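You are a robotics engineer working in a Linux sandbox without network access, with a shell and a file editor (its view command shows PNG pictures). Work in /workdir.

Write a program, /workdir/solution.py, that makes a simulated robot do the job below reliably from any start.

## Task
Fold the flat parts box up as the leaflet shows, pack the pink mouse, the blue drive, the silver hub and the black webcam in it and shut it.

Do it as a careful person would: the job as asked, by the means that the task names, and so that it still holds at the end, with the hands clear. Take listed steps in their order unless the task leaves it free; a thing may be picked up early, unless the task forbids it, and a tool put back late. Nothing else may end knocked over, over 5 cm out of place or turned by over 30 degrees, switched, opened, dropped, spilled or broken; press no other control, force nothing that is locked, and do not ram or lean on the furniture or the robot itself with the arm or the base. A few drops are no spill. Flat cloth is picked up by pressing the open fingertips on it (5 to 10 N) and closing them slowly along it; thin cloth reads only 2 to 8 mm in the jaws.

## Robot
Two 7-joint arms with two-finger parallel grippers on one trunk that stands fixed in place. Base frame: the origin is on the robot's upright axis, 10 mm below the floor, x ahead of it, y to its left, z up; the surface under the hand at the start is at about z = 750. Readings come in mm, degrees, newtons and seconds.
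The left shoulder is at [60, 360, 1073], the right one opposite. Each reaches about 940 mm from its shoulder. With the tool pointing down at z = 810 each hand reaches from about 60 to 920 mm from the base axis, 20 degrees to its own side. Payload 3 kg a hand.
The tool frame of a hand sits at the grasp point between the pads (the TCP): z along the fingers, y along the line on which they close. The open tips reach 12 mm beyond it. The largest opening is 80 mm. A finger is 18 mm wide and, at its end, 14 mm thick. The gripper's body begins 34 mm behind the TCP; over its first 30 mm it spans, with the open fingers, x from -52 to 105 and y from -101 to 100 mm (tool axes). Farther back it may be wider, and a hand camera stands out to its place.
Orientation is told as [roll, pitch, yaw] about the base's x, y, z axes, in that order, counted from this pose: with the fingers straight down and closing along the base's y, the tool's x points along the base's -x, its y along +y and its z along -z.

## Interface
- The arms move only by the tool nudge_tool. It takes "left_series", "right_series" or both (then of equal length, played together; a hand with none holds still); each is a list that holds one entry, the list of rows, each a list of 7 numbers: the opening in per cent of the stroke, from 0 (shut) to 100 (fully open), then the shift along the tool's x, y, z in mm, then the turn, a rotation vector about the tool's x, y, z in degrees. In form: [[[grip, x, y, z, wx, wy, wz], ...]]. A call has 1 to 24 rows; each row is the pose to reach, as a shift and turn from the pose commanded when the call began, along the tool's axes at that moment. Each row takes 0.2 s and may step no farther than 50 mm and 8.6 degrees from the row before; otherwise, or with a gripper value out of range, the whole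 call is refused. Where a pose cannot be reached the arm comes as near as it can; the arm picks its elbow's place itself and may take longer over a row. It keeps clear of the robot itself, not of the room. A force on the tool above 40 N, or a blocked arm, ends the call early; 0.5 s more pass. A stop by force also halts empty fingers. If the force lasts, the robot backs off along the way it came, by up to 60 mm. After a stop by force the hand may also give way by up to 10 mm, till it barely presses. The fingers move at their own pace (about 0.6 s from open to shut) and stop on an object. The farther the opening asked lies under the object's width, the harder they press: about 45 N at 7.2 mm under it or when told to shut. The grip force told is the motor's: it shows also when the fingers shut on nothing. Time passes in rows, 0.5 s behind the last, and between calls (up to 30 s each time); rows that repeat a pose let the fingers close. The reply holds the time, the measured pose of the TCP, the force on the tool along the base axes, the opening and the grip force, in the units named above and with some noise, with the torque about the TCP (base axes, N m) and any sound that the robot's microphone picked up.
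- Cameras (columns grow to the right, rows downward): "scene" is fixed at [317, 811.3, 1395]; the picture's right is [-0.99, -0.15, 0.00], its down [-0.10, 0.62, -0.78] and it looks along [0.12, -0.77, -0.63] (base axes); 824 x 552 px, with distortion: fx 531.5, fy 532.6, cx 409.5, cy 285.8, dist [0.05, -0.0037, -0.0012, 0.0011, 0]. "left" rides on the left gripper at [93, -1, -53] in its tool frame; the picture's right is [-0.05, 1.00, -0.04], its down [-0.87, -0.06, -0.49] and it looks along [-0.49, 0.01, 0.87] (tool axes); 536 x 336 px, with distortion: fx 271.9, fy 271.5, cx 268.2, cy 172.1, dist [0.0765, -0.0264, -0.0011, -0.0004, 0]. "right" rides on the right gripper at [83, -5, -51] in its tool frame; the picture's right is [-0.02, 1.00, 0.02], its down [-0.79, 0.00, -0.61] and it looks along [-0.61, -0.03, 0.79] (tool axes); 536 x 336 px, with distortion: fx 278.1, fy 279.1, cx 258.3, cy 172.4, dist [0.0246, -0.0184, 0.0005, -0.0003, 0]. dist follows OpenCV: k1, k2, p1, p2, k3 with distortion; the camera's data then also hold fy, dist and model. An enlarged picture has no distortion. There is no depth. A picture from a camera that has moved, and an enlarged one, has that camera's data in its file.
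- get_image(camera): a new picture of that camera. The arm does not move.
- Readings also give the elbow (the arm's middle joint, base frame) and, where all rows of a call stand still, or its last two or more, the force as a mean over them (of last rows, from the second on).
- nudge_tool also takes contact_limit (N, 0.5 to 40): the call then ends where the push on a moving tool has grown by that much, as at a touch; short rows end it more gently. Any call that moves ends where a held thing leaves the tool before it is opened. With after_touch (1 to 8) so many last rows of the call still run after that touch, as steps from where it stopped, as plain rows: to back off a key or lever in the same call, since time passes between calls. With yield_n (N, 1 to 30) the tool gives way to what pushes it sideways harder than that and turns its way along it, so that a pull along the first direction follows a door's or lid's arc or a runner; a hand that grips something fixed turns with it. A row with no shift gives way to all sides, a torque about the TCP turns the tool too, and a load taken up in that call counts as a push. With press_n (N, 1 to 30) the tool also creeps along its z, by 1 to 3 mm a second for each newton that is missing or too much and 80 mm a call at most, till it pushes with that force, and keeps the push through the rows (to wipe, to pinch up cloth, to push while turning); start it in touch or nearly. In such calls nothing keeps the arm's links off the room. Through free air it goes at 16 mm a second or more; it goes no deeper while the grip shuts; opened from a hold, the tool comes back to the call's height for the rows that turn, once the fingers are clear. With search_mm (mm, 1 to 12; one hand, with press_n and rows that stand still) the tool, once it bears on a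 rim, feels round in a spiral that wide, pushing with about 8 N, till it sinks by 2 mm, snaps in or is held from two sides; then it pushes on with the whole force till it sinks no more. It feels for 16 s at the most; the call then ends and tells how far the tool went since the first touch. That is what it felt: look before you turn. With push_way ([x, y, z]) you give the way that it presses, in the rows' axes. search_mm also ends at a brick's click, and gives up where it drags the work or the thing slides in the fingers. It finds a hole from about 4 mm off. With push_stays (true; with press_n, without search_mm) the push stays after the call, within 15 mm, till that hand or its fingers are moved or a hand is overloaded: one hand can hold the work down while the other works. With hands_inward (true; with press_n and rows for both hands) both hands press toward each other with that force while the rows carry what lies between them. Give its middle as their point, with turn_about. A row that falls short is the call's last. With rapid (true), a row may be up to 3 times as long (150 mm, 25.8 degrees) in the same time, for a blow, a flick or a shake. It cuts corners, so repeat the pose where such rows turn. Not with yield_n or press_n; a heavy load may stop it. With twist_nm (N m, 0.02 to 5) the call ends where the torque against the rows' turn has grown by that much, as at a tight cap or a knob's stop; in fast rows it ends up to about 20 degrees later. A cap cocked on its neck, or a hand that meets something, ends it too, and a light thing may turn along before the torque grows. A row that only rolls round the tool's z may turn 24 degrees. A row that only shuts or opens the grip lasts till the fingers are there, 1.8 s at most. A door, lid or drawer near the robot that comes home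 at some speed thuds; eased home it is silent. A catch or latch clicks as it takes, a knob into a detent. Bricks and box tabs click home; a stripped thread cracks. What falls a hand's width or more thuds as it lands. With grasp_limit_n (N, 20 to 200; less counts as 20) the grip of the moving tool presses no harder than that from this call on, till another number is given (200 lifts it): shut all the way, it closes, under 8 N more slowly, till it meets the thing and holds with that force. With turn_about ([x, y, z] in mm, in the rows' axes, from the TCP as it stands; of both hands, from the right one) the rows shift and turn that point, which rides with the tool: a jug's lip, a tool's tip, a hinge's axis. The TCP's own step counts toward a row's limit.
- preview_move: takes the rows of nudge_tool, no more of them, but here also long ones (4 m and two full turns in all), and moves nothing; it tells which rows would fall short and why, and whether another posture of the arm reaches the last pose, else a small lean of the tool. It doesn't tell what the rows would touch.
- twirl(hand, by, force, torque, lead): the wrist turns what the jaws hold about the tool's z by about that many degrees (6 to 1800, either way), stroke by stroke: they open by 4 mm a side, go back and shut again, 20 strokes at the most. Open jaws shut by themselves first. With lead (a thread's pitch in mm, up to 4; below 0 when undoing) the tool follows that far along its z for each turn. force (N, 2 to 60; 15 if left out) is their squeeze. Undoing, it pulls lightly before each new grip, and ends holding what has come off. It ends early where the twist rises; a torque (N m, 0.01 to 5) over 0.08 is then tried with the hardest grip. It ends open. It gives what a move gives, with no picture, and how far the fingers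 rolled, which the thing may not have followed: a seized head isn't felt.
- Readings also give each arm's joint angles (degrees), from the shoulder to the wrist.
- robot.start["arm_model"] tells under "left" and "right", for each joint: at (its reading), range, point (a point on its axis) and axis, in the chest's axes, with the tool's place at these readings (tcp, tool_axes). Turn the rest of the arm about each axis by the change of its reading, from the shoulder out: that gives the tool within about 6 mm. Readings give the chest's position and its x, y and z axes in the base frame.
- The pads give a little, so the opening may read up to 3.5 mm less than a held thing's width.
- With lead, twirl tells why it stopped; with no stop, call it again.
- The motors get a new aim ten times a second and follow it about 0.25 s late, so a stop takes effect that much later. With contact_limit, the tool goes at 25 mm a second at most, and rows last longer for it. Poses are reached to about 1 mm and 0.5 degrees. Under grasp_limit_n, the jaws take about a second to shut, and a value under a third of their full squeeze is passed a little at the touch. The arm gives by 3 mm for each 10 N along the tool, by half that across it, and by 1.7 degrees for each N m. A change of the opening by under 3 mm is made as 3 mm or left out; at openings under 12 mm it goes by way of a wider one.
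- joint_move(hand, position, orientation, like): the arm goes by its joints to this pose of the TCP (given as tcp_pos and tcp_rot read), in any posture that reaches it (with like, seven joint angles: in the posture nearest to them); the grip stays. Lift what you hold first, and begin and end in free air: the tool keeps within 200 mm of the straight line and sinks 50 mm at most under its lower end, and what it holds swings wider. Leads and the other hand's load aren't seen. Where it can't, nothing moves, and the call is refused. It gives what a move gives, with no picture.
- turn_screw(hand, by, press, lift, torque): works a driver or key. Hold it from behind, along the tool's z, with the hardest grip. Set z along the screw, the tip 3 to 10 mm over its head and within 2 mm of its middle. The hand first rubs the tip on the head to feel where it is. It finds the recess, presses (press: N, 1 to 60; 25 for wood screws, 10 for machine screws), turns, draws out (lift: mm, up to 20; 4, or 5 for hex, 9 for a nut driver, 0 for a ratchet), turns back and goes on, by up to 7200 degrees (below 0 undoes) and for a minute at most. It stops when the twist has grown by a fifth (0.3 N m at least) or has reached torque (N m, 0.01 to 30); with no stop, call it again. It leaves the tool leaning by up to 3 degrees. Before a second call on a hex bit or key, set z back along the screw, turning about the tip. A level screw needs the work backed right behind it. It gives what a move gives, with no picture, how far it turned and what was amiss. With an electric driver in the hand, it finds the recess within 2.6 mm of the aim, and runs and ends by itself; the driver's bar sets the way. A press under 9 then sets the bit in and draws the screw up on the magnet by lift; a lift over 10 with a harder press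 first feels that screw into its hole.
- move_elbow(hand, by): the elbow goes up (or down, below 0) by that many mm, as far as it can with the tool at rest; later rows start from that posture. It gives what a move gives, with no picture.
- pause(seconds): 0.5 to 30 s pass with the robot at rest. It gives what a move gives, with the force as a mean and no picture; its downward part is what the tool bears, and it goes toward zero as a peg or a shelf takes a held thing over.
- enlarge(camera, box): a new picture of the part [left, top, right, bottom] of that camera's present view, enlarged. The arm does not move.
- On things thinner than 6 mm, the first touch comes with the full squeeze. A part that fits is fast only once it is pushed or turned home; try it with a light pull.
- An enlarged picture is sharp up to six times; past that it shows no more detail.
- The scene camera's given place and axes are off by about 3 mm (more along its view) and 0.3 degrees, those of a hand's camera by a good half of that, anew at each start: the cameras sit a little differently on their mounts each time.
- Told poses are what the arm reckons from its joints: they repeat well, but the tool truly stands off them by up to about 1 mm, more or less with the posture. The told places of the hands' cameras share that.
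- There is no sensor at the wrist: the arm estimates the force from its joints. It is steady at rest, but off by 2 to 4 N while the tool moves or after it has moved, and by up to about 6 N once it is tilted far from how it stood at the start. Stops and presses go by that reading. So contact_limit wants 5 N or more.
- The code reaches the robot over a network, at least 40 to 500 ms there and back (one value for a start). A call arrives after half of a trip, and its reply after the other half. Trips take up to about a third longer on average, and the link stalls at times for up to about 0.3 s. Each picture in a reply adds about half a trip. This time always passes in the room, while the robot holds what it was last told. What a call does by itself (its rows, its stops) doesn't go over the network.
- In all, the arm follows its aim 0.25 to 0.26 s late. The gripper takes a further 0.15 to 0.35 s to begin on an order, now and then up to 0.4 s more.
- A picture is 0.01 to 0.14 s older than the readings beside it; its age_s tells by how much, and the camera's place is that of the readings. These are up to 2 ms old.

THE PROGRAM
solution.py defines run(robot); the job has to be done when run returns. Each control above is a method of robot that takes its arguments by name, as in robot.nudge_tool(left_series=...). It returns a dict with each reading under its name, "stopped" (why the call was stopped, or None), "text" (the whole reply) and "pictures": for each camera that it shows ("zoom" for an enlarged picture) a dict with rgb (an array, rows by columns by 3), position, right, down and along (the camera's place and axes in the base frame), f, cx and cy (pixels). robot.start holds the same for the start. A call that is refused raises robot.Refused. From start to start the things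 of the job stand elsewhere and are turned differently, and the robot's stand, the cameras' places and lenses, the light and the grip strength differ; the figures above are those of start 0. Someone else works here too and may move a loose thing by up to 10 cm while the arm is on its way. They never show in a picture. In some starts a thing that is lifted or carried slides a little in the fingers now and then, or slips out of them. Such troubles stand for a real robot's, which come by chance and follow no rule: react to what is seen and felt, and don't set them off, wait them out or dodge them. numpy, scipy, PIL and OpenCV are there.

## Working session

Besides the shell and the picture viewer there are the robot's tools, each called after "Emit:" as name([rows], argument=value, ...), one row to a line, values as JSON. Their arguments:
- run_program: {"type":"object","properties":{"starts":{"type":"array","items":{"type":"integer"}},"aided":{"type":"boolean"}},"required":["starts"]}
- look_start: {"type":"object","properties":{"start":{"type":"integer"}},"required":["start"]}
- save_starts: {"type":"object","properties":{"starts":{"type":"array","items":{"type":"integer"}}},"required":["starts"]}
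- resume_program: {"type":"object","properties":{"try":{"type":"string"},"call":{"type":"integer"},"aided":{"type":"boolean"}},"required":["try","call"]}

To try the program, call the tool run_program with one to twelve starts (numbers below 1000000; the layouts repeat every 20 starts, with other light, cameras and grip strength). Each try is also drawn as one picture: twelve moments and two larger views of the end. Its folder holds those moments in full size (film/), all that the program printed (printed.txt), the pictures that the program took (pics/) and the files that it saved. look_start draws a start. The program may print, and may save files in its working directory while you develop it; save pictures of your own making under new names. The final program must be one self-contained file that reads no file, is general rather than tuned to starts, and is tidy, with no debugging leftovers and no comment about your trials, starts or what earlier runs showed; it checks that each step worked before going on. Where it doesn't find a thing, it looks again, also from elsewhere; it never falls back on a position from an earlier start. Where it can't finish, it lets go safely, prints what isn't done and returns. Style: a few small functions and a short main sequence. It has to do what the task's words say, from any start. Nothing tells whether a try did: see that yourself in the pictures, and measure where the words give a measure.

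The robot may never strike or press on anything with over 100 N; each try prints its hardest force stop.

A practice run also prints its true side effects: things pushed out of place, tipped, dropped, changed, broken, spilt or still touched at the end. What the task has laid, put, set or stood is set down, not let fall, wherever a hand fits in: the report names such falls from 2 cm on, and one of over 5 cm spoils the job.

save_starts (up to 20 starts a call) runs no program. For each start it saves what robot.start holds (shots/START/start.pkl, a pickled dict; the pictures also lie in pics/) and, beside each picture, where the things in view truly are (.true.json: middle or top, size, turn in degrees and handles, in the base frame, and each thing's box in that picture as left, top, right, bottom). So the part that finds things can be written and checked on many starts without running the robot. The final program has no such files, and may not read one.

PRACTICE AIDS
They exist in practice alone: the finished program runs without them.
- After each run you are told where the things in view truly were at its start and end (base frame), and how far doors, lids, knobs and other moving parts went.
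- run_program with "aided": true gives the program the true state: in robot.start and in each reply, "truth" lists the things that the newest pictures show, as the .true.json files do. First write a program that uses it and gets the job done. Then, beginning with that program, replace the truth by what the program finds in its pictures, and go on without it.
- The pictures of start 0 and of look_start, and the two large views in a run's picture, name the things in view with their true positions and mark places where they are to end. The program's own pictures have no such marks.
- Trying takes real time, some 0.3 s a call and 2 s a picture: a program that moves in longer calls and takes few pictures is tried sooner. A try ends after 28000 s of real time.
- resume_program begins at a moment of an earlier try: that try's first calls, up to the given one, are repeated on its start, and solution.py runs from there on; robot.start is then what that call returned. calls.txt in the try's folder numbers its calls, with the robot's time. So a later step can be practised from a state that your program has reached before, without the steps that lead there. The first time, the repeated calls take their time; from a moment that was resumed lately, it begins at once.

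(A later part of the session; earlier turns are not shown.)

```bash
cd /workdir; cat src/40_plan.py src/60_fold.py dev/hooks.py dev/off.py
```

```text
# ---------------------------------------------------------------- keeping clear

LEAFLET_HALF, LEAFLET_HEIGHT, LEAFLET_SLOPE = 210.0, 265.0, 54.0
ARM_MARGIN, LEAFLET_MARGIN, AMPLE = 22.0, 8.0, 20.0
HOVER = 85.0
SWIVELS = vec(0, -30, 30, -55, 55)


class Cell:
    """The two arms and what is known about the table."""

    def __init__(self, robot):
        self.robot = robot
        self.arms = self.left, self.right = Arm(robot, "left"), Arm(robot, "right")
        self.box = None      # Frame
        self.angles = {}     # crease angles by panel
        self.leaflet = None  # Frame at the middle of its lower edge, x pointing into it
        self.things = {}     # loose things by name

    def other(self, arm):
        return self.right if arm is self.left else self.left

    def obstacles(self, *states, but=None):
        """Points on the loose things and on the card, as it is and in the given states."""
        card = standing_edges(self.angles, *[{**self.angles, **state} for state in states])
        things = [thing.points() for name, thing in self.things.items() if name != but]
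        return np.vstack([self.box.to_base(card), *things])


def leaflet_distance(cell, points):
    x, y, z = np.moveaxis(cell.leaflet.to_local(points), -1, 0)
    cos, sin, _ = heading(LEAFLET_SLOPE)
    face = np.maximum.reduce([z * cos - x * sin, z - LEAFLET_HEIGHT, -x])
    beside = np.abs(y) - LEAFLET_HALF
    return np.where(beside > 0, np.hypot(np.maximum(face, 0), beside), face)


def room(cell, arm, q, others=None):
    """For rows of joint angles, the mm to spare from the leaflet, the table, the arm's own
    foot and the other arm in the given postures."""
    centres, radii = arm.balls(q)
    spare = [leaflet_distance(cell, centres) - radii - LEAFLET_MARGIN,
             2 * (centres[:, 3:, 2] - radii[3:] - cell.box.origin[2])]
    spare += [norm(centres[:, 15:] - centres[:, [k]]) - radii[15:] - radii[k] - 10 for k in range(5)]
    if others is not None:
        theirs, their_radii = cell.other(arm).balls(others)
        for posture in theirs:
            apart = (cdist(centres.reshape(-1, 3), posture) - their_radii).min(1)
            spare.append(apart.reshape(len(centres), -1) - radii - ARM_MARGIN)
    return np.min([part.min(1) for part in spare], 0)


def ease(cell, arm, poses, others=None, swivel=0.0):
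    """Joint angles for the poses, and how well each is reached: below 0 it is not."""
    q, spare = arm.solve(poses, swivel)
    return q, np.minimum(room(cell, arm, q, others), 3 * (spare - 2))


def travel(cell, arm, pose, q=None):
    """Take the hand through free air to the pose, by a detour if the direct way is tight."""
    start, end = arm.joints(), arm.solve([pose])[0][0] if q is None else q
    floor = min(arm.aim.p[2], pose.p[2]) - 12

    def clearance(a, b):
        t = np.linspace(0, 1, 13)[:, None, None]
        path = (a * (1 - t) + b * t).reshape(-1, 7)
        spare = np.minimum(room(cell, arm, path, cell.other(arm).joints()),
                           2 * (arm.links(path)[2][:, 2] - floor))
        return spare.reshape(13, -1)

    direct = clearance(start, end)
    enough = min(direct[0, 0], direct[-1, 0], AMPLE) - 3
    if direct.min() < enough:
        middle = Rotation.from_matrix(arm.links(np.linspace(start, end, 5))[3]).as_matrix()
        detours = [Pose(p + vec(dx, -arm.sign * dy, dz), R, pose.gap)
                   for p, R in product((arm.aim.p, pose.p), middle)
                   for dx, dy, dz in product((-80, 0, 80), (0, 70, 160), (20, 110))]
        via, spare = arm.solve(detours)
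        spare = np.minimum.reduce([clearance(start, via).min(0), clearance(via, end).min(0), 3 * spare])
        best = np.argmax(np.minimum(spare, enough) - (norm(via - start) + norm(via - end)) / 200)
        if max(spare[best], direct.min()) < min(enough, -8):
            raise Trouble(f"the {arm.name} arm has no clear way")
        if spare[best] > direct.min():
            arm.jump(detours[best], via[best])
    arm.jump(pose, end)
    if pose.gap != arm.aim.gap:
        arm.grip(pose.gap)


def rise(cell, arm, height=HOVER):
    """Lift the fingertips straight up to that height over the table."""
    missing = cell.box.origin[2] + height + TIP - arm.measured().p[2]
    if missing > 3:
        arm.back_off(UP * (missing + 8))


def parking(cell, arm):
    place = Frame((*arm.shoulder[:2], cell.box.origin[2]), -arm.sign * 12)
    return place.pose((420, 0, 240), place.tool(180), arm.aim.gap)


def stand_by(cell, arm):
    """Take the arm to its own side, out of the other one's way."""
    if norm(parking(cell, arm).p - arm.aim.p) > 20:
        rise(cell, arm)
        travel(cell, arm, parking(cell, arm))


def hovering(cell, pose):
    return shifted(pose, UP * max(0, cell.box.origin[2] + HOVER + TIP - pose.p[2]))


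def rate(cell, arm, poses, others, obstacles=()):
    """How well the arm goes through the poses, and the elbow's swivel for that."""
    path = [hovering(cell, poses[0]), *poses]
    q, spare = ease(cell, arm, path * len(SWIVELS), others, np.repeat(SWIVELS, len(path)))
    q, spare = q.reshape(len(SWIVELS), -1, 7), spare.reshape(len(SWIVELS), -1).min(1)
    free = min(5 * (arm.hand_clearance(poses, obstacles).min() - 1.5), AMPLE)
    spare = np.minimum(np.minimum(spare, free), 70 - np.abs(np.diff(q, axis=1)).max((1, 2)))
    scores = np.where(spare > -8, spare - np.abs(SWIVELS) / 12, -np.inf)
    return scores.max(), SWIVELS[np.argmax(scores)]


def reach(cell, ways, obstacles=(), alone=True):
    """Choose the best of the ways (arm, poses, ...) and take its hand over the first pose.
    Unless the other hand is needed where it is, that one gets out of the way."""
    def others(arm):
        other = cell.other(arm)
        return other.solve([parking(cell, other)])[0] if alone else other.joints()

    scores, swivels = zip(*[rate(cell, way[0], way[1], others(way[0]), obstacles) for way in ways])
    best = int(np.argmax(scores))
    print('reach', np.round(scores), swivels[best])
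    if scores[best] == -np.inf:
        raise Trouble("no hand finds room")
    arm, above = ways[best][0], hovering(cell, ways[best][1][0])
    if alone:
        stand_by(cell, cell.other(arm))
    travel(cell, arm, above, arm.solve([above], swivels[best])[0][0])
    return ways[best]


# ---------------------------------------------------------------- folding

ROLL, LEVEL, ANCHOR_FORCE, LIGHT, GRIP_STEP = 26.0, -2.0, 28.0, 13.0, 3.1


class Crease:
    """Poses of a hand that folds a panel: one fingertip stands on the card inside the crease
    and the hand rolls about it, while the other finger takes the panel's edge along."""

    def __init__(self, box, name, station, flip, angle=0):
        panel = PANELS[name]
        self.box, self.outward, self.flip, self.out = box, panel.outward, flip, heading(panel.outward)
        self.width = np.max(np.array(panel.outline) @ self.out[:2]) - panel.hinge
        reach, self.edge_height, _ = heading(angle) * self.width
        self.inset = min(FINGER + OPEN - reach - 4, 1.25 * self.width)
        self.wide = self.inset - FINGER + reach + 4
        self.anchor = self.out * (panel.hinge - self.inset) + np.abs(self.out[[1, 0, 2]]) * station

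    def pose(self, roll, gap, height=1):
        cos, sin, _ = heading(roll) * (FINGER + gap / 2)
        R = self.box.tool(self.outward + self.flip, -roll, self.outward)
        return self.box.pose(self.anchor + self.out * cos + UP * (height + sin), R, gap)

    def edge_gap(self, roll, on_pad):
        """The opening that reaches the panel's edge, which lies that high on the pad."""
        cos, sin, _ = heading(roll + LEVEL) * self.inset
        return cos + np.sqrt(max(self.width ** 2 - (sin + on_pad) ** 2, 200)) - FINGER

    def bending_gap(self, angle):
        """The opening at which the rolled hand has bent the panel over to that angle."""
        offset = self.inset * heading(angle)[1] + CARD / 2 * (1 + heading(angle)[0])
        return offset / heading(angle - ROLL - LEVEL)[1] - FINGER


def anchored(arm, poses, force, rows=2):
    """Go through the poses, a few at a time, with the anchor finger pressed down."""
    for first in range(0, len(poses), rows):
        arm.press(-UP, force, *poses[first:first + rows], push_stays=True, grasp_limit_n=20)
        if DEV.get('v'): log('  .', arm)


def roll_edge(arm, crease, first_roll, last_roll, squeeze, force):
    """Set the anchor finger down, pinch the panel's edge by that many mm and roll it up."""
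    arm.move(crease.pose(first_roll, crease.wide, 9), step=20)
    arm.move(crease.pose(first_roll, crease.wide), step=3)
    first_force = force if first_roll == LEVEL else LIGHT
    anchored(arm, [arm.aim] * 5, first_force, 5)
    while arm.read("grip_force") < 3 and arm.aim.gap > crease.wide - 10:
        gap = arm.aim.gap - GRIP_STEP
        anchored(arm, [arm.aim._replace(gap=gap), crease.pose(first_roll, gap)], first_force)
    anchored(arm, [arm.aim] * 3, force, 3)
    on_pad = max(0, crease.edge_height - CARD - (crease.wide + 9) * heading(first_roll)[1])
    offset = arm.measured().gap - crease.edge_gap(first_roll, on_pad)
    poses, aim = [], arm.aim.gap
    for roll in np.arange(last_roll, first_roll + 1, -2.5)[::-1]:
        gap = crease.edge_gap(roll, on_pad) + offset
        aim -= GRIP_STEP * max(0, np.ceil((aim - gap + squeeze) / GRIP_STEP))
        poses.append(crease.pose(roll, gap)._replace(gap=aim))
    anchored(arm, poses, force)
    log('lifted %.0f h%.0f' % (offset, on_pad), arm)


def let_spring(arm, crease, roll, gap):
    """Ease the pinch, take the load off the anchor finger and open."""
    anchored(arm, [arm.aim._replace(gap=max(arm.aim.gap, arm.measured().gap))], 15)
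    arm.move(crease.pose(roll, arm.aim.gap, 11), step=5)
    arm.move(crease.pose(roll, gap, 14), step=6)
    arm.sync()
    log(' off', arm)


def fold_panel(cell, arm, name, station, flip, angle, overhang=False):
    """Take a flat panel off the table and bend it over to that angle."""
    for attempt in range(5):
        true_look(cell)
        rest = cell.angles.get(name, 0)
        if rest > 60: break
        crease = Crease(cell.box, name, station, flip, rest)
        if not attempt:
            travel(cell, arm, hovering(cell, crease.pose(LEVEL, crease.wide)))
        try:
            if rest < 8 and not overhang:
                roll_edge(arm, crease, LEVEL, 20, 6, ANCHOR_FORCE)
                let_spring(arm, crease, 20, OPEN)
                continue
            roll = np.degrees((crease.edge_height - 18) / 89)
            roll_edge(arm, crease, -7 if rest < 8 else max(roll, 0.5), ROLL, 3, 22)
            if crease.width < 40 or rest > 25:
                gaps = np.arange(arm.aim.gap, crease.bending_gap(angle) - 7, -GRIP_STEP)
                anchored(arm, [crease.pose(ROLL, gap + 3)._replace(gap=gap) for gap in gaps], 16)
                log('bent', arm)
                arm.back_off(-48 * arm.aim.R[:, 2], step=25)
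                arm.grip(OPEN); log(' off', arm)
            else:
                let_spring(arm, crease, ROLL, OPEN)
        except Trouble as e:
            log('FAIL ' + str(e)[:30], arm); arm.back_off(UP * 14); arm.grip(80)
    rise(cell, arm)


def fold_ear(cell, name):
    """Take an ear by its faces and twist it well past square. The hand keeps tipping the side's
    far end onto the table, so that the blank does not turn along."""
    box, side, out = cell.box, PANELS[name].parent, PANELS[name].outward
    spot = [(127 * heading(PANELS[side].outward)[0], 117 * heading(out)[1])]
    sense, tipping = np.sign(np.prod(spot)), box.R @ heading(out - 90)
    angles = [*range(0, 141, 10), 148, *range(140, 79, -10)]

    def twisting(camera):
        R = box.tool(camera, (90 - cell.angles[side]) / 2, PANELS[side].outward)
        poses = [box.pose(folded(name, cell.angles, spot)[0], R, 40)]
        R = turn(tipping, 5) @ box.tool(camera)
        for angle, step in zip(angles, np.diff(angles, prepend=0)):
            R = turn(tipping, 0.5 * (step >= 0)) @ turn(UP, sense * step) @ R
            poses.append(box.pose(folded(name, {side: 90, name: angle}, spot)[0] + UP * 5, R, 0))
        return poses

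    ways = [(arm, twisting(camera), 0) for arm, camera in product(cell.arms, (-90, 90))]
    arm, poses, _ = reach(cell, ways)
    arm.move(poses[0], step=20)
    arm.grip(0, grasp_limit_n=40)
    log('grip', arm)
    arm.move(*poses[1:17], step=8)
    log('ear', arm)
    arm.move(*poses[17:], step=8)
    arm.grip(30)
    rise(cell, arm)
    log(' off', arm)


def swung(pose, pivot, axis, angle):
    R = turn(axis, angle)
    return Pose(pivot + R @ (pose.p - pivot), R @ pose.R, pose.gap)


def tipped(box, grip, name, angles):
    """The poses in which the gripping hand tips the blank about that panel's crease."""
    panel = PANELS[name]
    pivot = box.to_base(heading(panel.outward) * panel.hinge + UP * CARD / 2)
    return [shifted(swung(grip, pivot, box.R @ heading(panel.outward + 90), angle), UP * min(angle, 3))
            for angle in angles]


def side_grip(box, y, angle, camera, lean=0):
    """The pose that holds the right side by its faces at that crease angle."""
    R = turn(box.R @ Y, 90 - angle) @ box.tool(camera, lean, 90)
    return box.pose(folded("right side", {"right side": angle}, [(128, y)])[0], R, 0)


def fold_left_side(cell):
    true_look(cell)
    box = cell.box
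    inward = box.R @ X
    ways = [(cell.left, [box.pose((52, 20, CARD + 1), box.tool(camera, 15, 0), OPEN)]) for camera in (0, 20)]
    holder, (hold,) = reach(cell, ways)
    holder.move(shifted(hold, UP * 5), step=20)
    holder.move(shifted(hold, UP * -2), step=3)
    holder.press(-UP, 20, settle=9, push_stays=True)

    def sweeping(camera, angle):
        late = np.clip((angle - 60) / 50, 0, 1)
        gap, R = 14 + 60 * late, box.tool(camera, 22 * late - 1, 180)
        edge = folded("left side", {"left side": angle}, [(-146, -20, 0)])[0]
        return box.pose(edge, R, gap + 2 * FINGER, 0)._replace(gap=gap)

    ways = [(cell.right, [shifted(sweeping(camera, 0), 3 * UP - 6 * inward)] + [sweeping(camera, angle) for angle in range(0, 61, 4)]) for camera in (90, -90)]
    arm, poses = reach(cell, ways, alone=False)
    arm.move(poses[0], step=20)
    arm.move(shifted(poses[0], -4.5 * UP), step=2); log('touch', arm)
    arm.move(shifted(poses[0], -3.2 * UP), step=2); log('ease', arm)
    arm.move(shifted(arm.aim, 6.5 * inward), step=2); log('edge', arm)
    arm.press(inward, 13, settle=7, push_stays=True); log('press', arm)
    for k in range(2, 17, 4):
        arm.press(inward, 13 if k < 9 else 7, *poses[k:k + 4], push_stays=True, step=1.7); log('sweep', arm)
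    holder.reply = arm.reply; log('holder', holder)


def raise_front_wall(cell):
    true_look(cell)
    box, ways = cell.box, []
    for camera, lean in product((90, -90), (27, 12)):
        grip = side_grip(box, 55, 70, camera, lean)
        ways.append((cell.left, [grip._replace(gap=40), *tipped(box, grip, "front wall", range(0, 81, 10))]))
    arm, poses = reach(cell, ways)
    arm.move(poses[0], step=20)
    arm.grip(0, grasp_limit_n=45)
    log('grip', arm)
    arm.move(*poses[1:])
    log('tipped', arm); snap(cell, (0, 0, 120), 350)
    arm.move(*poses[:0:-1])
    log('back', arm); snap(cell)


def crease_inner_wall(cell):
    true_look(cell)
    box = cell.box

    def holding(camera, wall, inner, gap=0):
        point = folded("inner wall", {"front wall": wall, "inner wall": inner}, [(-25, -159)])[0]
        return box.pose(point, box.tool(camera, 90 - wall - inner, -90), gap)

    def lifting(camera, wall, gap):
        edge, R = folded("inner wall", {"front wall": wall}, [(-25, -175, 0)])[0], box.tool(camera, 18, -90)
        return shifted(box.pose(edge, R, gap, -90), 14 * R[:, 2])

    ways = [(cell.right, [shifted(lifting(camera, 35, 60), box.R @ Y * -16)]
             + [lifting(camera, *at) for at in ((35, 60), (45, 50), (55, 35), (65, 20))] + [holding(camera, 72, 0, 20)]
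             + [holding(camera, *at) for at in ((72, 0), (58, 2), (45, 16), (30, 45), (15, 80), (2, 112), (20, 80), (35, 55))])
            for camera in (0, 180)]
    arm, poses = reach(cell, ways, alone=False)
    arm.move(poses[0], step=20)
    for pose in poses[1:]:
        arm.move(pose, step=6, grasp_limit_n=45)
        log('c', arm)
    arm.grip(40)
    rise(cell, arm, 100)
    log('off', arm)


def roll_front_wall(cell):
    true_look(cell)
    box = cell.box

    def pushing(camera, wall, inner, lean, gap):
        """The pose with the leading fingertip on the inner wall's outer face."""
        R, angles = box.tool(camera, lean, -90), {"front wall": wall, "inner wall": inner}
        outer, gripping = folded("inner wall", angles, [(-25, -170, 0), (-25, -170 + FINGER, 0)])
        if wall + inner + lean < 180:
            return box.pose(outer, R, gap + 2 * FINGER, 90)._replace(gap=gap)
        return box.pose(gripping, R, gap, 90)

    path = [(22, 45, 0, 40), (40, 52, 0, 40), (65, 64, 0, 40), (80, 72, 0, 40), (87, 82, 0, 40), (88, 95, 0, 40), (88, 110, 0, 40), (88, 130, 0, 30), (88, 145, 0, 20)]
    ways = [(cell.right, [pushing(camera, *point) for point in path], camera) for camera in (0, 180)]
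    arm, poses, camera = reach(cell, ways, alone=False)
    arm.move(poses[0], step=20)
    for k, pose in enumerate(poses[1:]):
        arm.move(pose, step=5)
        log('push', arm)
        if k == 2:
            cell.left.move(swung(cell.left.aim, box.to_base((101.5, 0, 1.5)), box.R @ Y, -19)._replace(gap=0))
            log('side', cell.left)
    snap(cell)
    for y, z, gap in ((-75, 24, 18), (-77, 22, 0), (-77, 14, 20), (-78, 12, 0)):
        arm.move(box.pose((-25, y, z), box.tool(camera), gap), step=5, settle=2, grasp_limit_n=30)
        log('down', arm)
    arm.grip(30)
    rise(cell, arm)
    log('off', arm)
    stand_by(cell, arm)
    snap(cell)



# ======== DEV HOOKS
import time
np.set_printoptions(precision=1, suppress=True, linewidth=200)
POSES = [[423.97, 130.31, 751.02, -8.95], [618.24, 71.6, 736.02, 11.14], [616.38, 100.02, 738.02, 20.69], [506.12, 78.28, 739.98, 25.6], [687.78, 200.65, 740.02, -8.08], [512.08, 244.99, 739.02, -12.55], [587.06, 217.77, 747.02, -11.31], [434.83, 171.62, 732.98, 5.88], [522.71, 68.17, 739.98, -1.97], [434.19, 261.43, 732.98, 20.97], [521.03, 247.81, 749.02, 30.6], [572.91, 190.04, 733.02, 10.08], [390.74, 218.93, 739.98, 2.77], [525.82, 209.43, 735.98, -0.24], [458.38, 160.1, 744.98, -7.91], [582.83, 199.81, 747.98, 55.73], [560.26, 221.81, 745.98, 35.67], [518.16, 16.38, 740.02, -22.67], [488.86, 289.36, 748.98, 3.17], [488.97, 233.15, 746.02, -5.04]]
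MODEL = {'left': {'at': [11.08, 16.79, 4.71, 109.25, -1.67, 54.0, 16.64], 'range': [[-164.0, 164.0], [-99.0, 99.0], [-164.0, 164.0], [6.0, 174.0], [-164.0, 164.0], [-33.0, 179.0], [-209.0, 119.0]], 'point': [[60.0, 360.0, 0.0], [60.0, 360.0, 0.0], [149.6, 342.4, 302.5], [225.5, 320.7, 278.8], [570.5, 220.5, 119.9], [570.5, 220.5, 119.9], [654.8, 195.3, 12.9]], 'axis': [[0.0, 0.0, -1.0], [0.1922, 0.9813, 0.0], [-0.2836, 0.0555, -0.9573], [0.2688, 0.9629, -0.0237], [-0.7755, 0.231, 0.5875], [0.2854, 0.9584, -0.0001], [-0.0002, 0.0002, 1.0]], 'slides': [False, False, False, False, False, False, False], 'tcp': [654.9, 195.3, -87.1], 'tool_axes': [[-1.0, -0.001, -0.0002], [-0.001, 1.0, -0.0002], [0.0002, -0.0002, -1.0]]}, 'right': {'at': [4.9, -21.08, 5.04, 151.6, 2.4, 49.42, 8.04], 'range': [[-164.0, 164.0], [-99.0, 99.0], [-164.0, 164.0], [6.0, 174.0], [-164.0, 164.0], [-33.0, 179.0], [-209.0, 119.0]], 'point': [[60.0, -360.0, 0.0], [60.0, -360.0, 0.0], [-53.2, -369.7, 294.9], [22.5, -355.9, 324.4], [363.9, -304.2, 137.3], [363.9, -304.2, 137.3], [451.1, -291.8, 30.3]], 'axis': [[0.0, 0.0, 1.0], [-0.0854, 0.9963, 0.0], [-0.3583, -0.0307, 0.9331], [-0.1668, 0.9855, -0.0316], [0.7521, 0.1064, -0.6504], [-0.1399, 0.9902, 0.0002], [0.0, 0.0002, -1.0]], 'slides': [False, False, False, False, False, False, False], 'tcp': [451.1, -291.8, -69.7], 'tool_axes': [[-1.0, -0.0001, 0.0], [-0.0001, 1.0, 0.0002], [0.0, 0.0002, -1.0]]}}
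DEV = {'T': {}, 'fresh': set(), 'n': 0}
class Spy:
    def __init__(s, robot):
        s.r = robot; s.Refused = robot.Refused; s.start = dict(robot.start); s.note(robot.start)
        if 'arm_model' not in s.start or 'left' not in s.start['pictures']:
            s.start = s.pause(seconds=0.5); s.start['arm_model'] = MODEL
            s.start['pictures'] = {c: s.get_image(camera=c)['pictures'][c] for c in ('left', 'right', 'scene')}
    def note(s, r):
        if r.get('truth'): DEV['fresh'] = set()
        for t in r.get('truth') or []:
            n = t['name'].replace('flat parts box ', '').replace('lid wing', 'wing').replace('lid flap', 'flap'); DEV['T'][n] = t; DEV['fresh'].add(n)
        for l in r['text'].split('\n'):
            if l.startswith(('sound', 'stopped in')) and not DEV.get('quiet') or 'out of reach' in l: print('   #%d' % DEV['n'], l.replace('the force on the tool passed its limit at ', '').split('(the readings')[0][:150])
        return r
    def __getattr__(s, k):
        def call(**kw):
            DEV['n'] += 1
            return s.note(getattr(s.r, k)(**kw))
        return call
def state(all=False):
    T = DEV['T']; b = T.get('flat parts box')
    if not b: return ''
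    return f"box {b['centre'][0]:.0f},{b['centre'][1]:.0f},{b['yaw']:.0f}" + (f" TILT{b['tilt']} " if b['tilt'] else ' ') + ' '.join(''.join(w[0] for w in n.split()) + f"={t['now']:.0f}" for n, t in sorted(T.items()) if 'now' in t and (all or abs(t['now'] - DEV.setdefault('shown', {}).get(n, 0)) > 1.5) and not DEV.setdefault('shown', {}).update({n: t['now']}))
def log(tag, arm):
    B = DEV['cell'].box; m = arm.measured()
    print('#%d' % DEV['n'], tag, arm.name[0], B.to_local(m.p + m.R[:, 2] * TIP).round(), 'ln%.0f' % np.degrees(np.arccos(-m.R[2, 2])), 'F', (arm.read('contact_force') @ B.R).round(), 'g%.0f/%.0f:%.0fN' % (m.gap, arm.aim.gap, arm.read('grip_force')), state(), arm.joints().round() if DEV.get('q') else '')
def true_box():
    b = DEV['T']['flat parts box']
    for x, y, z, a in POSES:
        if abs(x - b['centre'][0]) < .8 and abs(y - b['centre'][1]) < .8 and abs(a - b['yaw']) < .7: return Frame((x, y, z - 1.5), a)
    return Frame((*b['centre'][:2], b['foot_top_z'][0]), b['yaw'])
def true_look(cell):
    cell.box = true_box(); cell.angles.update({n: t['now'] for n, t in DEV['T'].items() if 'now' in t})
    l = DEV['T'].get('box leaflet')
    if l: cell.leaflet = Frame(vec(*l['centre'][:2], l['foot_top_z'][0]) - 96.5 * heading(l['yaw'] + 90), l['yaw'] + 90)
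    elif cell.leaflet is None: cell.leaflet = Frame(cell.box.to_base((400, 0, 0)), cell.box.yaw)
def begin(robot):
    cell = DEV['cell'] = Cell(Spy(robot)); return cell
def attempt(cell, arm, name, *a):
    true_look(cell); print('---', name, arm.name)
    stand_by(cell, cell.other(arm))
    fold_panel(cell, arm, name, *a)
def snap(cell, at=(0, -40, 30), half=190):
    c = cell.robot.start['pictures']['scene']; d = cell.box.to_base(at) - c['position']; z = d @ c['along']
    u, v, h = c['cx'] + c['f'] * (d @ c['right']) / z, c['cy'] + c['f'] * (d @ c['down']) / z, c['f'] * half / z
    H, W = c['rgb'].shape[:2]
    cell.robot.enlarge(camera='scene', box=[int(max(0, u - h)), int(max(0, v - .7 * h)), int(min(W - 1, u + h)), int(min(H - 1, v + .7 * h))])
import pickle, json, glob, sys, time
src = ''.join(open(f).read() for f in sorted(glob.glob('/workdir/src/*.py'))) + open('/workdir/dev/hooks.py').read()
open('/tmp/all.py','w').write(src)
exec(compile(src, '/tmp/all.py', 'exec'))
class Fake:
    class Refused(Exception): pass
    def __init__(s, n):
        s.start = pickle.load(open(f'/workdir/shots/{n}/start.pkl', 'rb'))
        T = {}
        for c in ('left', 'right', 'scene'):
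            t = json.load(open(f'/workdir/shots/{n}/pics/000_{c}.true.json'))
            for x in t['things']: T[x['name']] = x
        s.start['truth'] = list(T.values())
def load(n):
    DEV['T'].clear()
    cell = begin(Fake(n)); true_look(cell); return cell
```

View /workdir/pics/leaf.png

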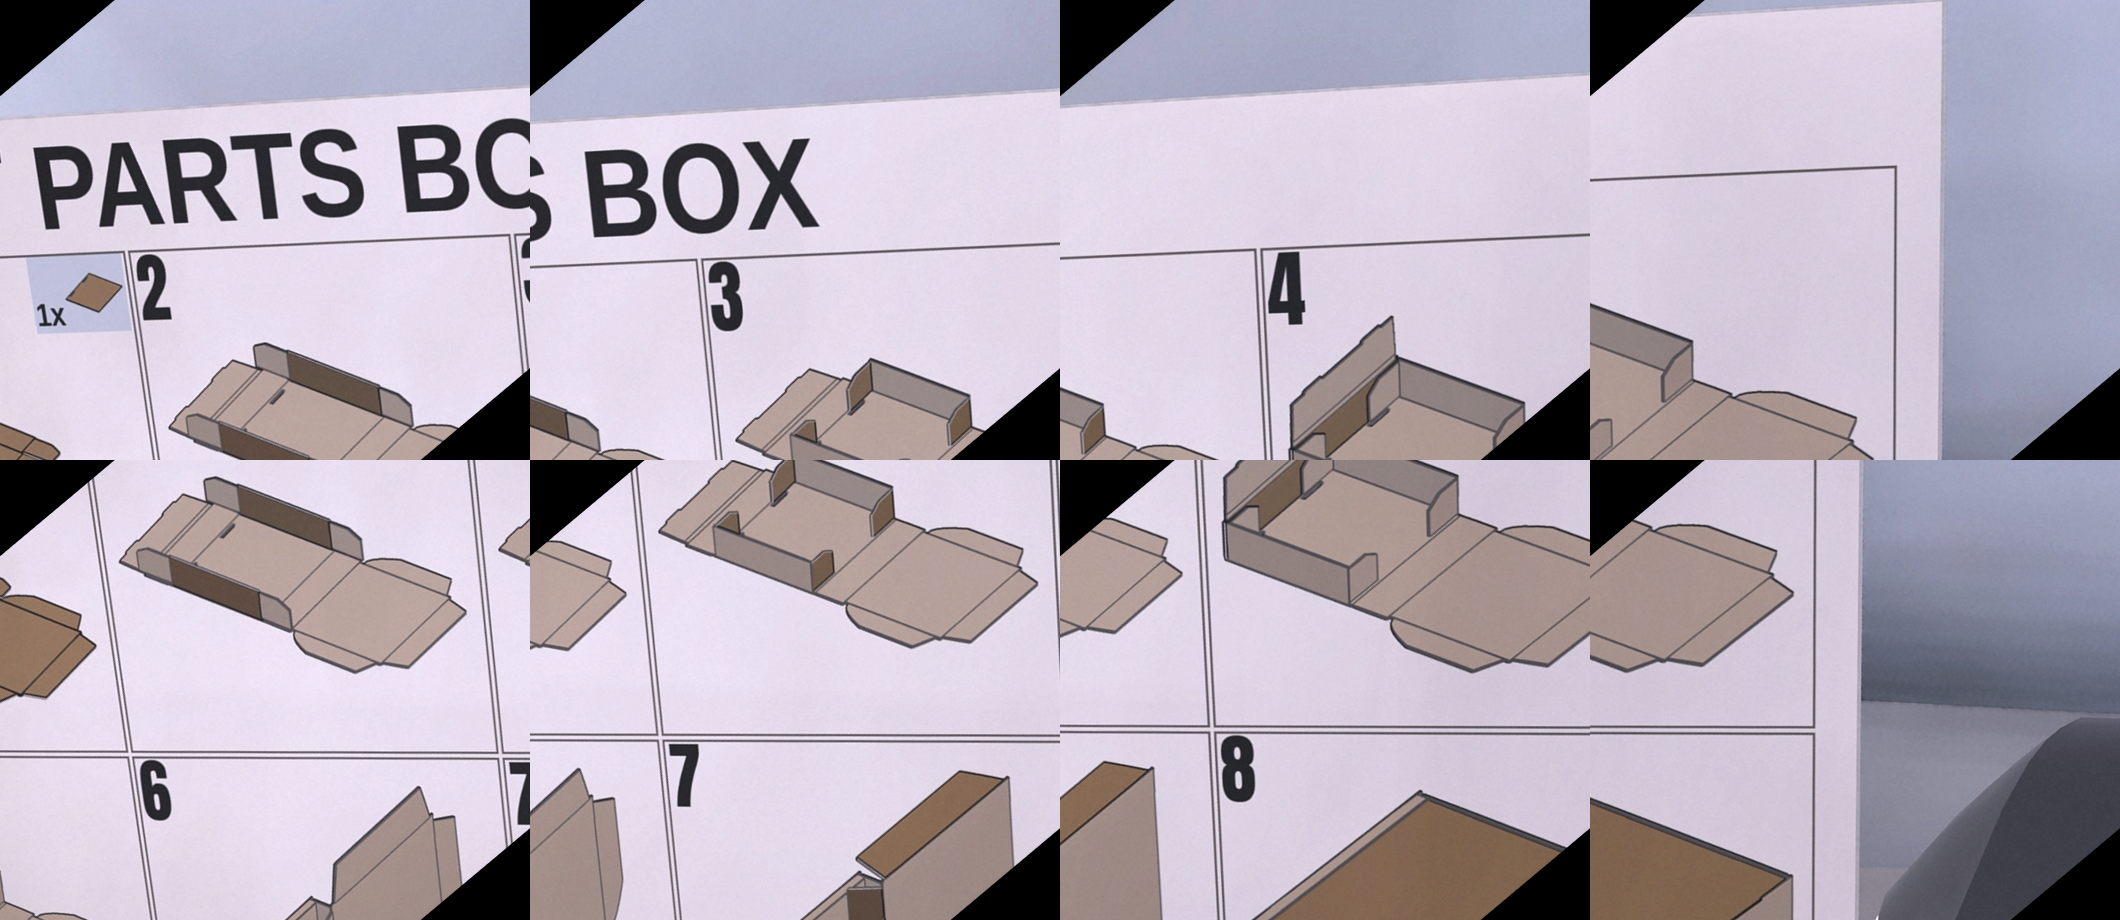

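View /workdir/pics/maps.png

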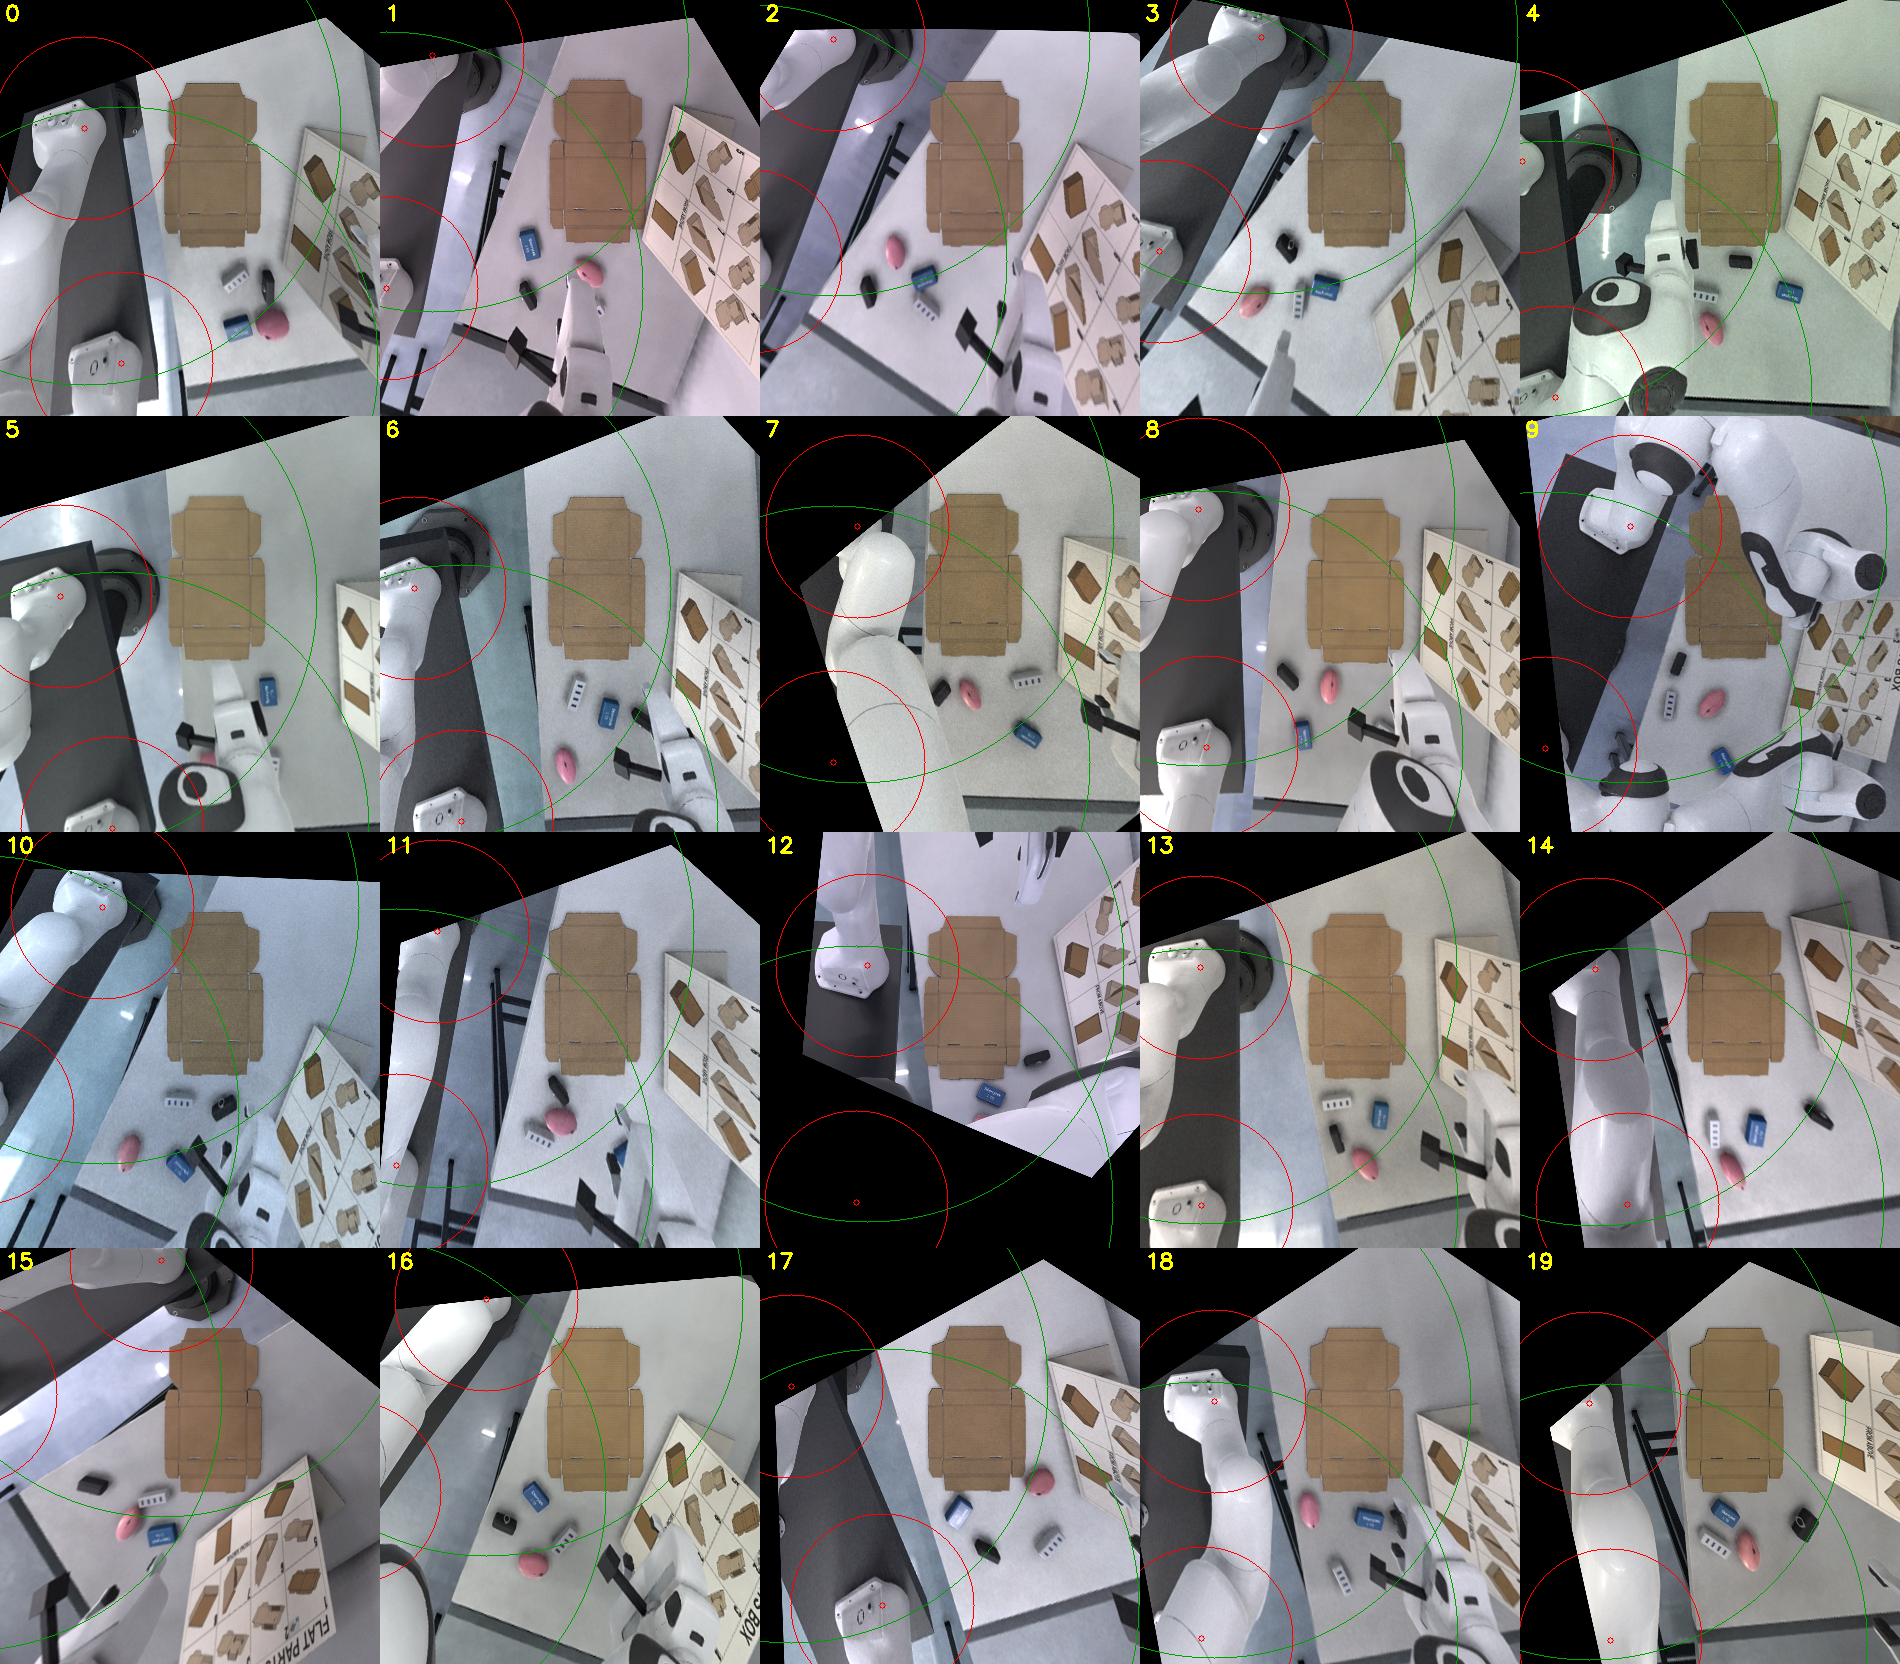

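```bash
cd /workdir; ls runs | tail -22; ls runs/068_start5; cat runs/068_start5/printed.txt | head -40; cat dev/mont.py; cat runs/070_start5/printed.txt | head -20
```

```text
053_start5
054_start5
055_start5
056_start5
057_start5
058_start5
059_start5
060_start5
061_start5
062_start5
063_start5
064_start5
065_start5
066_start5
067_start5
068_start5
069_start5
070_start5
071_start14
071_start17
071_start2
071_start8
calls.txt
film
film.png
pics
printed.txt
solution.py
#14 140 l [80. 30. 32.] ln0 F [4. 1. 5.] g62/60:0N box 505,256,-13 ls=72 rs=136 
#15 press 10 l [78. 30. 29.] ln0 F [-0. -1. 10.] g62/60:0N box 505,256,-13 rbe=-9 rfe=-9 rs=140 
#17   rest l [140.  30.  30.] ln0 F [-2.  1.  1.] g62/60:0N box 505,256,-13 rbe=-0 rfe=-1 rs=79 
#18 140 l [80. 30. 31.] ln0 F [4. 2. 3.] g62/60:0N box 505,256,-13 rs=136 
#19 press 20 l [75. 30. 26.] ln0 F [-1.  2. 20.] g62/60:0N box 505,256,-13 rbe=-21 rfe=-20 rs=146 
#21   rest l [141.  30.  29.] ln0 F [-1.  0.  1.] g62/60:0N box 505,256,-13 rbe=-7 rfe=-6 rs=84 
#22 140 l [80. 30. 30.] ln0 F [3. 1. 3.] g61/60:0N box 505,256,-13 rs=138 
#23 press 30 l [74. 30. 22.] ln0 F [-0.  2. 30.] g62/60:0N box 505,256,-13 rbe=-32 rfe=-32 rs=150 
#25   rest l [140.  30.  30.] ln0 F [0. 1. 3.] g62/60:0N box 505,256,-13 rbe=-14 rfe=-13 rs=87 
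#26 140 l [79. 31. 30.] ln0 F [2. 0. 2.] g62/60:0N box 505,256,-13 rs=139 
#27 press 30 l [74. 30. 21.] ln0 F [-0.  0. 29.] g62/60:0N box 505,256,-13 rbe=-39 rfe=-39 rs=152 
#29   rest l [140.  29.  29.] ln0 F [ 1. -0.  1.] g62/60:0N box 505,256,-13 rbe=-18 rfe=-18 rs=89 
#30 140 l [79. 30. 30.] ln0 F [ 1. -1.  3.] g62/60:0N box 505,256,-13 rs=139 
#31 press 30 l [73. 30. 20.] ln1 F [-1.  1. 30.] g62/60:0N box 505,256,-13 rbe=-47 rfe=-46 rs=154 
#32 wait l [71. 30. 14.] ln1 F [-1.  1. 31.] g62/60:0N box 505,257,-13 rbe=-79 rfe=-79 rs=163 
#34   rest l [141.  30.  29.] ln0 F [-1.  0.  1.] g62/60:0N box 505,257,-13 rbe=-45 rfe=-45 rs=98 
#35 140 l [80. 30. 29.] ln0 F [2. 1. 2.] g61/60:0N box 505,257,-13 rs=139 
#36 press 30 l [72. 30. 14.] ln0 F [ 3.  1. 32.] g62/60:0N box 505,257,-13 rbe=-79 rfe=-79 rs=163 
#37 wait l [72. 30. 14.] ln0 F [ 4.  2. 30.] g62/60:0N box 505,257,-13  
#38 wait l [72. 30. 14.] ln0 F [ 3.  2. 32.] g62/60:0N box 505,257,-13  
#39 wait l [72. 30. 14.] ln0 F [ 2.  1. 35.] g62/60:0N box 505,257,-13  
#41   rest l [141.  30.  30.] ln0 F [-0. -1.  1.] g62/60:0N box 505,257,-13 rbe=-45 rfe=-45 rs=98 
#!/usr/bin/env python3
"""mont.py [run] [cols] [width] [first] [last]: montage of a run's pictures -> pics/m.png"""
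import sys,glob,cv2,numpy as np,os
a=sys.argv[1:]
runs=sorted(glob.glob('/workdir/runs/*'),key=lambda d:int(os.path.basename(d).split('_')[0]))
d=runs[-1] if not a or a[0]=='-' else [r for r in runs if int(os.path.basename(r).split('_')[0])==int(a[0])][0]
cols=int(a[1]) if len(a)>1 else 3; w=int(a[2]) if len(a)>2 else 500
fs=sorted(f for f in glob.glob(d+'/pics/*.png') if not os.path.basename(f).startswith('000'))
if len(a)>3 and ',' in a[3]: fs=[fs[int(i)] for i in a[3].split(',') if i]
else: fs=fs[int(a[3]) if len(a)>3 else 0:int(a[4]) if len(a)>4 else None]
ims=[]
for f in fs:
    im=cv2.imread(f); im=cv2.resize(im,(w,w*2//3),interpolation=cv2.INTER_AREA)
    im=np.clip(im*min(2.5,200/np.percentile(im,95)),0,255).astype('u1')
    cv2.putText(im,os.path.basename(f)[:-4],(3,14),0,.5,(0,255,255)); ims.append(im)
while len(ims)%cols: ims.append(ims[0]*0)
cv2.imwrite('/workdir/pics/m.png',np.vstack([np.hstack(ims[i:i+cols]) for i in range(0,len(ims),cols)])); print(d,len(fs))
reach [20. 20.] 0.0
#10 placed l [217.   3.  29.] ln18 F [-4. -2.  7.] g2/0:39N box 554,245,-14 rs=71 
#11 tipped l [111. -13.  48.] ln20 F [ 0. -1.  2.] g2/0:38N box 555,247,-14 TILT9 bw=3 l=6 
reach [20.] 0.0
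#16 feel r [-158.  -40.   14.] ln0 F [ 1. -0.  0.] g20/20:0N box 555,247,-14 TILT8 lbe=3 
#17 feel r [-156.  -40.   14.] ln0 F [ 1. -1. -0.] g20/20:0N box 555,247,-14 TILT8  
#18 feel r [-154.  -40.   14.] ln0 F [-0. -1. -0.] g20/20:0N box 555,247,-14 TILT8  
#19 feel r [-153.  -40.   14.] ln0 F [-2. -1.  1.] g20/20:0N box 556,247,-14 TILT8  
#20 feel r [-153.  -40.   14.] ln0 F [-4. -2.  1.] g20/20:0N box 557,247,-14 TILT8 rs=73 
#21 flat r [-153.  -40.   14.] ln0 F [-4. -2.  1.] g20/20:0N box 557,245,-15 TILT5 bw=1 lbe=1 rs=78 
#22 sweep r [-146.  -39.   23.] ln0 F [-12.  -3.   3.] g20/20:0N box 563,245,-15 TILT7 rs=82 
#23 sweep r [-138.  -39.   31.] ln0 F [-22.  -2.   4.] g20/20:0N box 569,243,-14 TILT9 rs=89 
#24 sweep r [-126.  -38.   39.] ln1 F [-24.  -5.   4.] g20/20:0N box 581,241,-14 TILT11 rs=107 
#25 sweep r [-112.  -39.   41.] ln1 F [-24.  -3.   5.] g20/20:1N box 594,238,-14 TILT11 rbe=-2 rs=130 
   #26 stopped in row 4 (left hand): 40 N 
the right arm: stopped in row 4 (left hand): the force on the tool passed its limit at 40 N (the readings are from after the stop); the commanded pose is now the measured one
```

```bash
cd /workdir; sed -n '/^def run/,$p' runs/068_start5/solution.py; sed -n '/^def fold_left_side/,/^def raise_front/p' runs/069_start5/solution.py
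```

```text
def run(robot):
    cell = begin(robot)
    true_look(cell); box = cell.box; L, R = cell.arms
    stand_by(cell, L)
    hold = box.pose((-40, -150, 3), box.tool(-90), 80)
    travel(cell, R, hovering(cell, hold)); R.move(shifted(hold, UP * 5), step=20); R.move(shifted(hold, UP * -2), step=3)
    R.press(-UP, 20, settle=9, push_stays=True)
    def at(a, r=143):
        p = folded('right side', {'right side': a}, [(r, 30, 0)])[0]
        return box.pose(p + (8, 0, 0), box.tool(180), 60)
    travel(cell, L, hovering(cell, at(45)))
    L.move(at(45))
    try:
      for force, wait in ((10, 0), (20, 0), (30, 0), (30, 0), (30, 30), (30, 90)):
        L.move(*[at(a) for a in range(50, 141, 10)], step=8); log('140', L)
        way = box.R @ vec(-.4, 0, -1); way /= norm(way)
        L.press(way, force, settle=14, push_stays=True); log('press %d' % force, L)
        for k in range(wait // 30): L.reply = cell.robot.pause(seconds=30); log('wait', L)
        L.back_off(-way * 20, -way * 35); L.move(shifted(at(45), UP * 40), at(45), step=20); log('  rest', L)
    except Trouble as e: print(e); snap(cell)
def fold_left_side(cell, goal):
    true_look(cell)
    box, ways = cell.box, []
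    for camera, lean in product((90, -90), (10, 0)):
        grip, there = side_grip(box, 60, 72, camera, lean), side_grip(goal, 60, 72, camera, lean)
        ways.append((cell.left, [grip._replace(gap=40), shifted(grip, UP * 4), shifted(there, UP * 4), *tipped(goal, there, "left side", range(0, 71, 10))]))
    arm, poses = reach(cell, ways)
    arm.move(poses[0], step=20)
    arm.grip(0, grasp_limit_n=45)
    log('grip', arm)
    arm.move(*poses[1:4], step=12)
    log('placed', arm)
    arm.move(*poses[4:])
    log('tipped', arm); snap(cell, (0, 0, 120), 350)
    arm.move(*poses[:2:-1])
    log('back', arm)
    true_look(cell); box = cell.box

    def sweeping(camera, angle):
        edge = folded("left side", {"left side": angle}, [(-143, -50, 0)])[0]
        return box.pose(edge - (8, 0, 0), box.tool(camera), 40)

    ways = [(cell.right, [sweeping(camera, angle) for angle in range(10, 141, 10)]) for camera in (180,)]
    arm, poses = reach(cell, ways, alone=False)
    arm.move(poses[0], step=20)
    for k in range(0, 14, 3):
        arm.move(*poses[k:k + 3], step=8); log('sweep', arm)
    way = box.R @ vec(0.37, 0, -0.93)
    arm.press(way, 22, settle=14); log('press', arm)
    arm.back_off(-way * 20, -way * 35)
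    log('off', arm)
    cell.left.grip(30)
    rise(cell, cell.left)


def raise_front_wall(cell):
```

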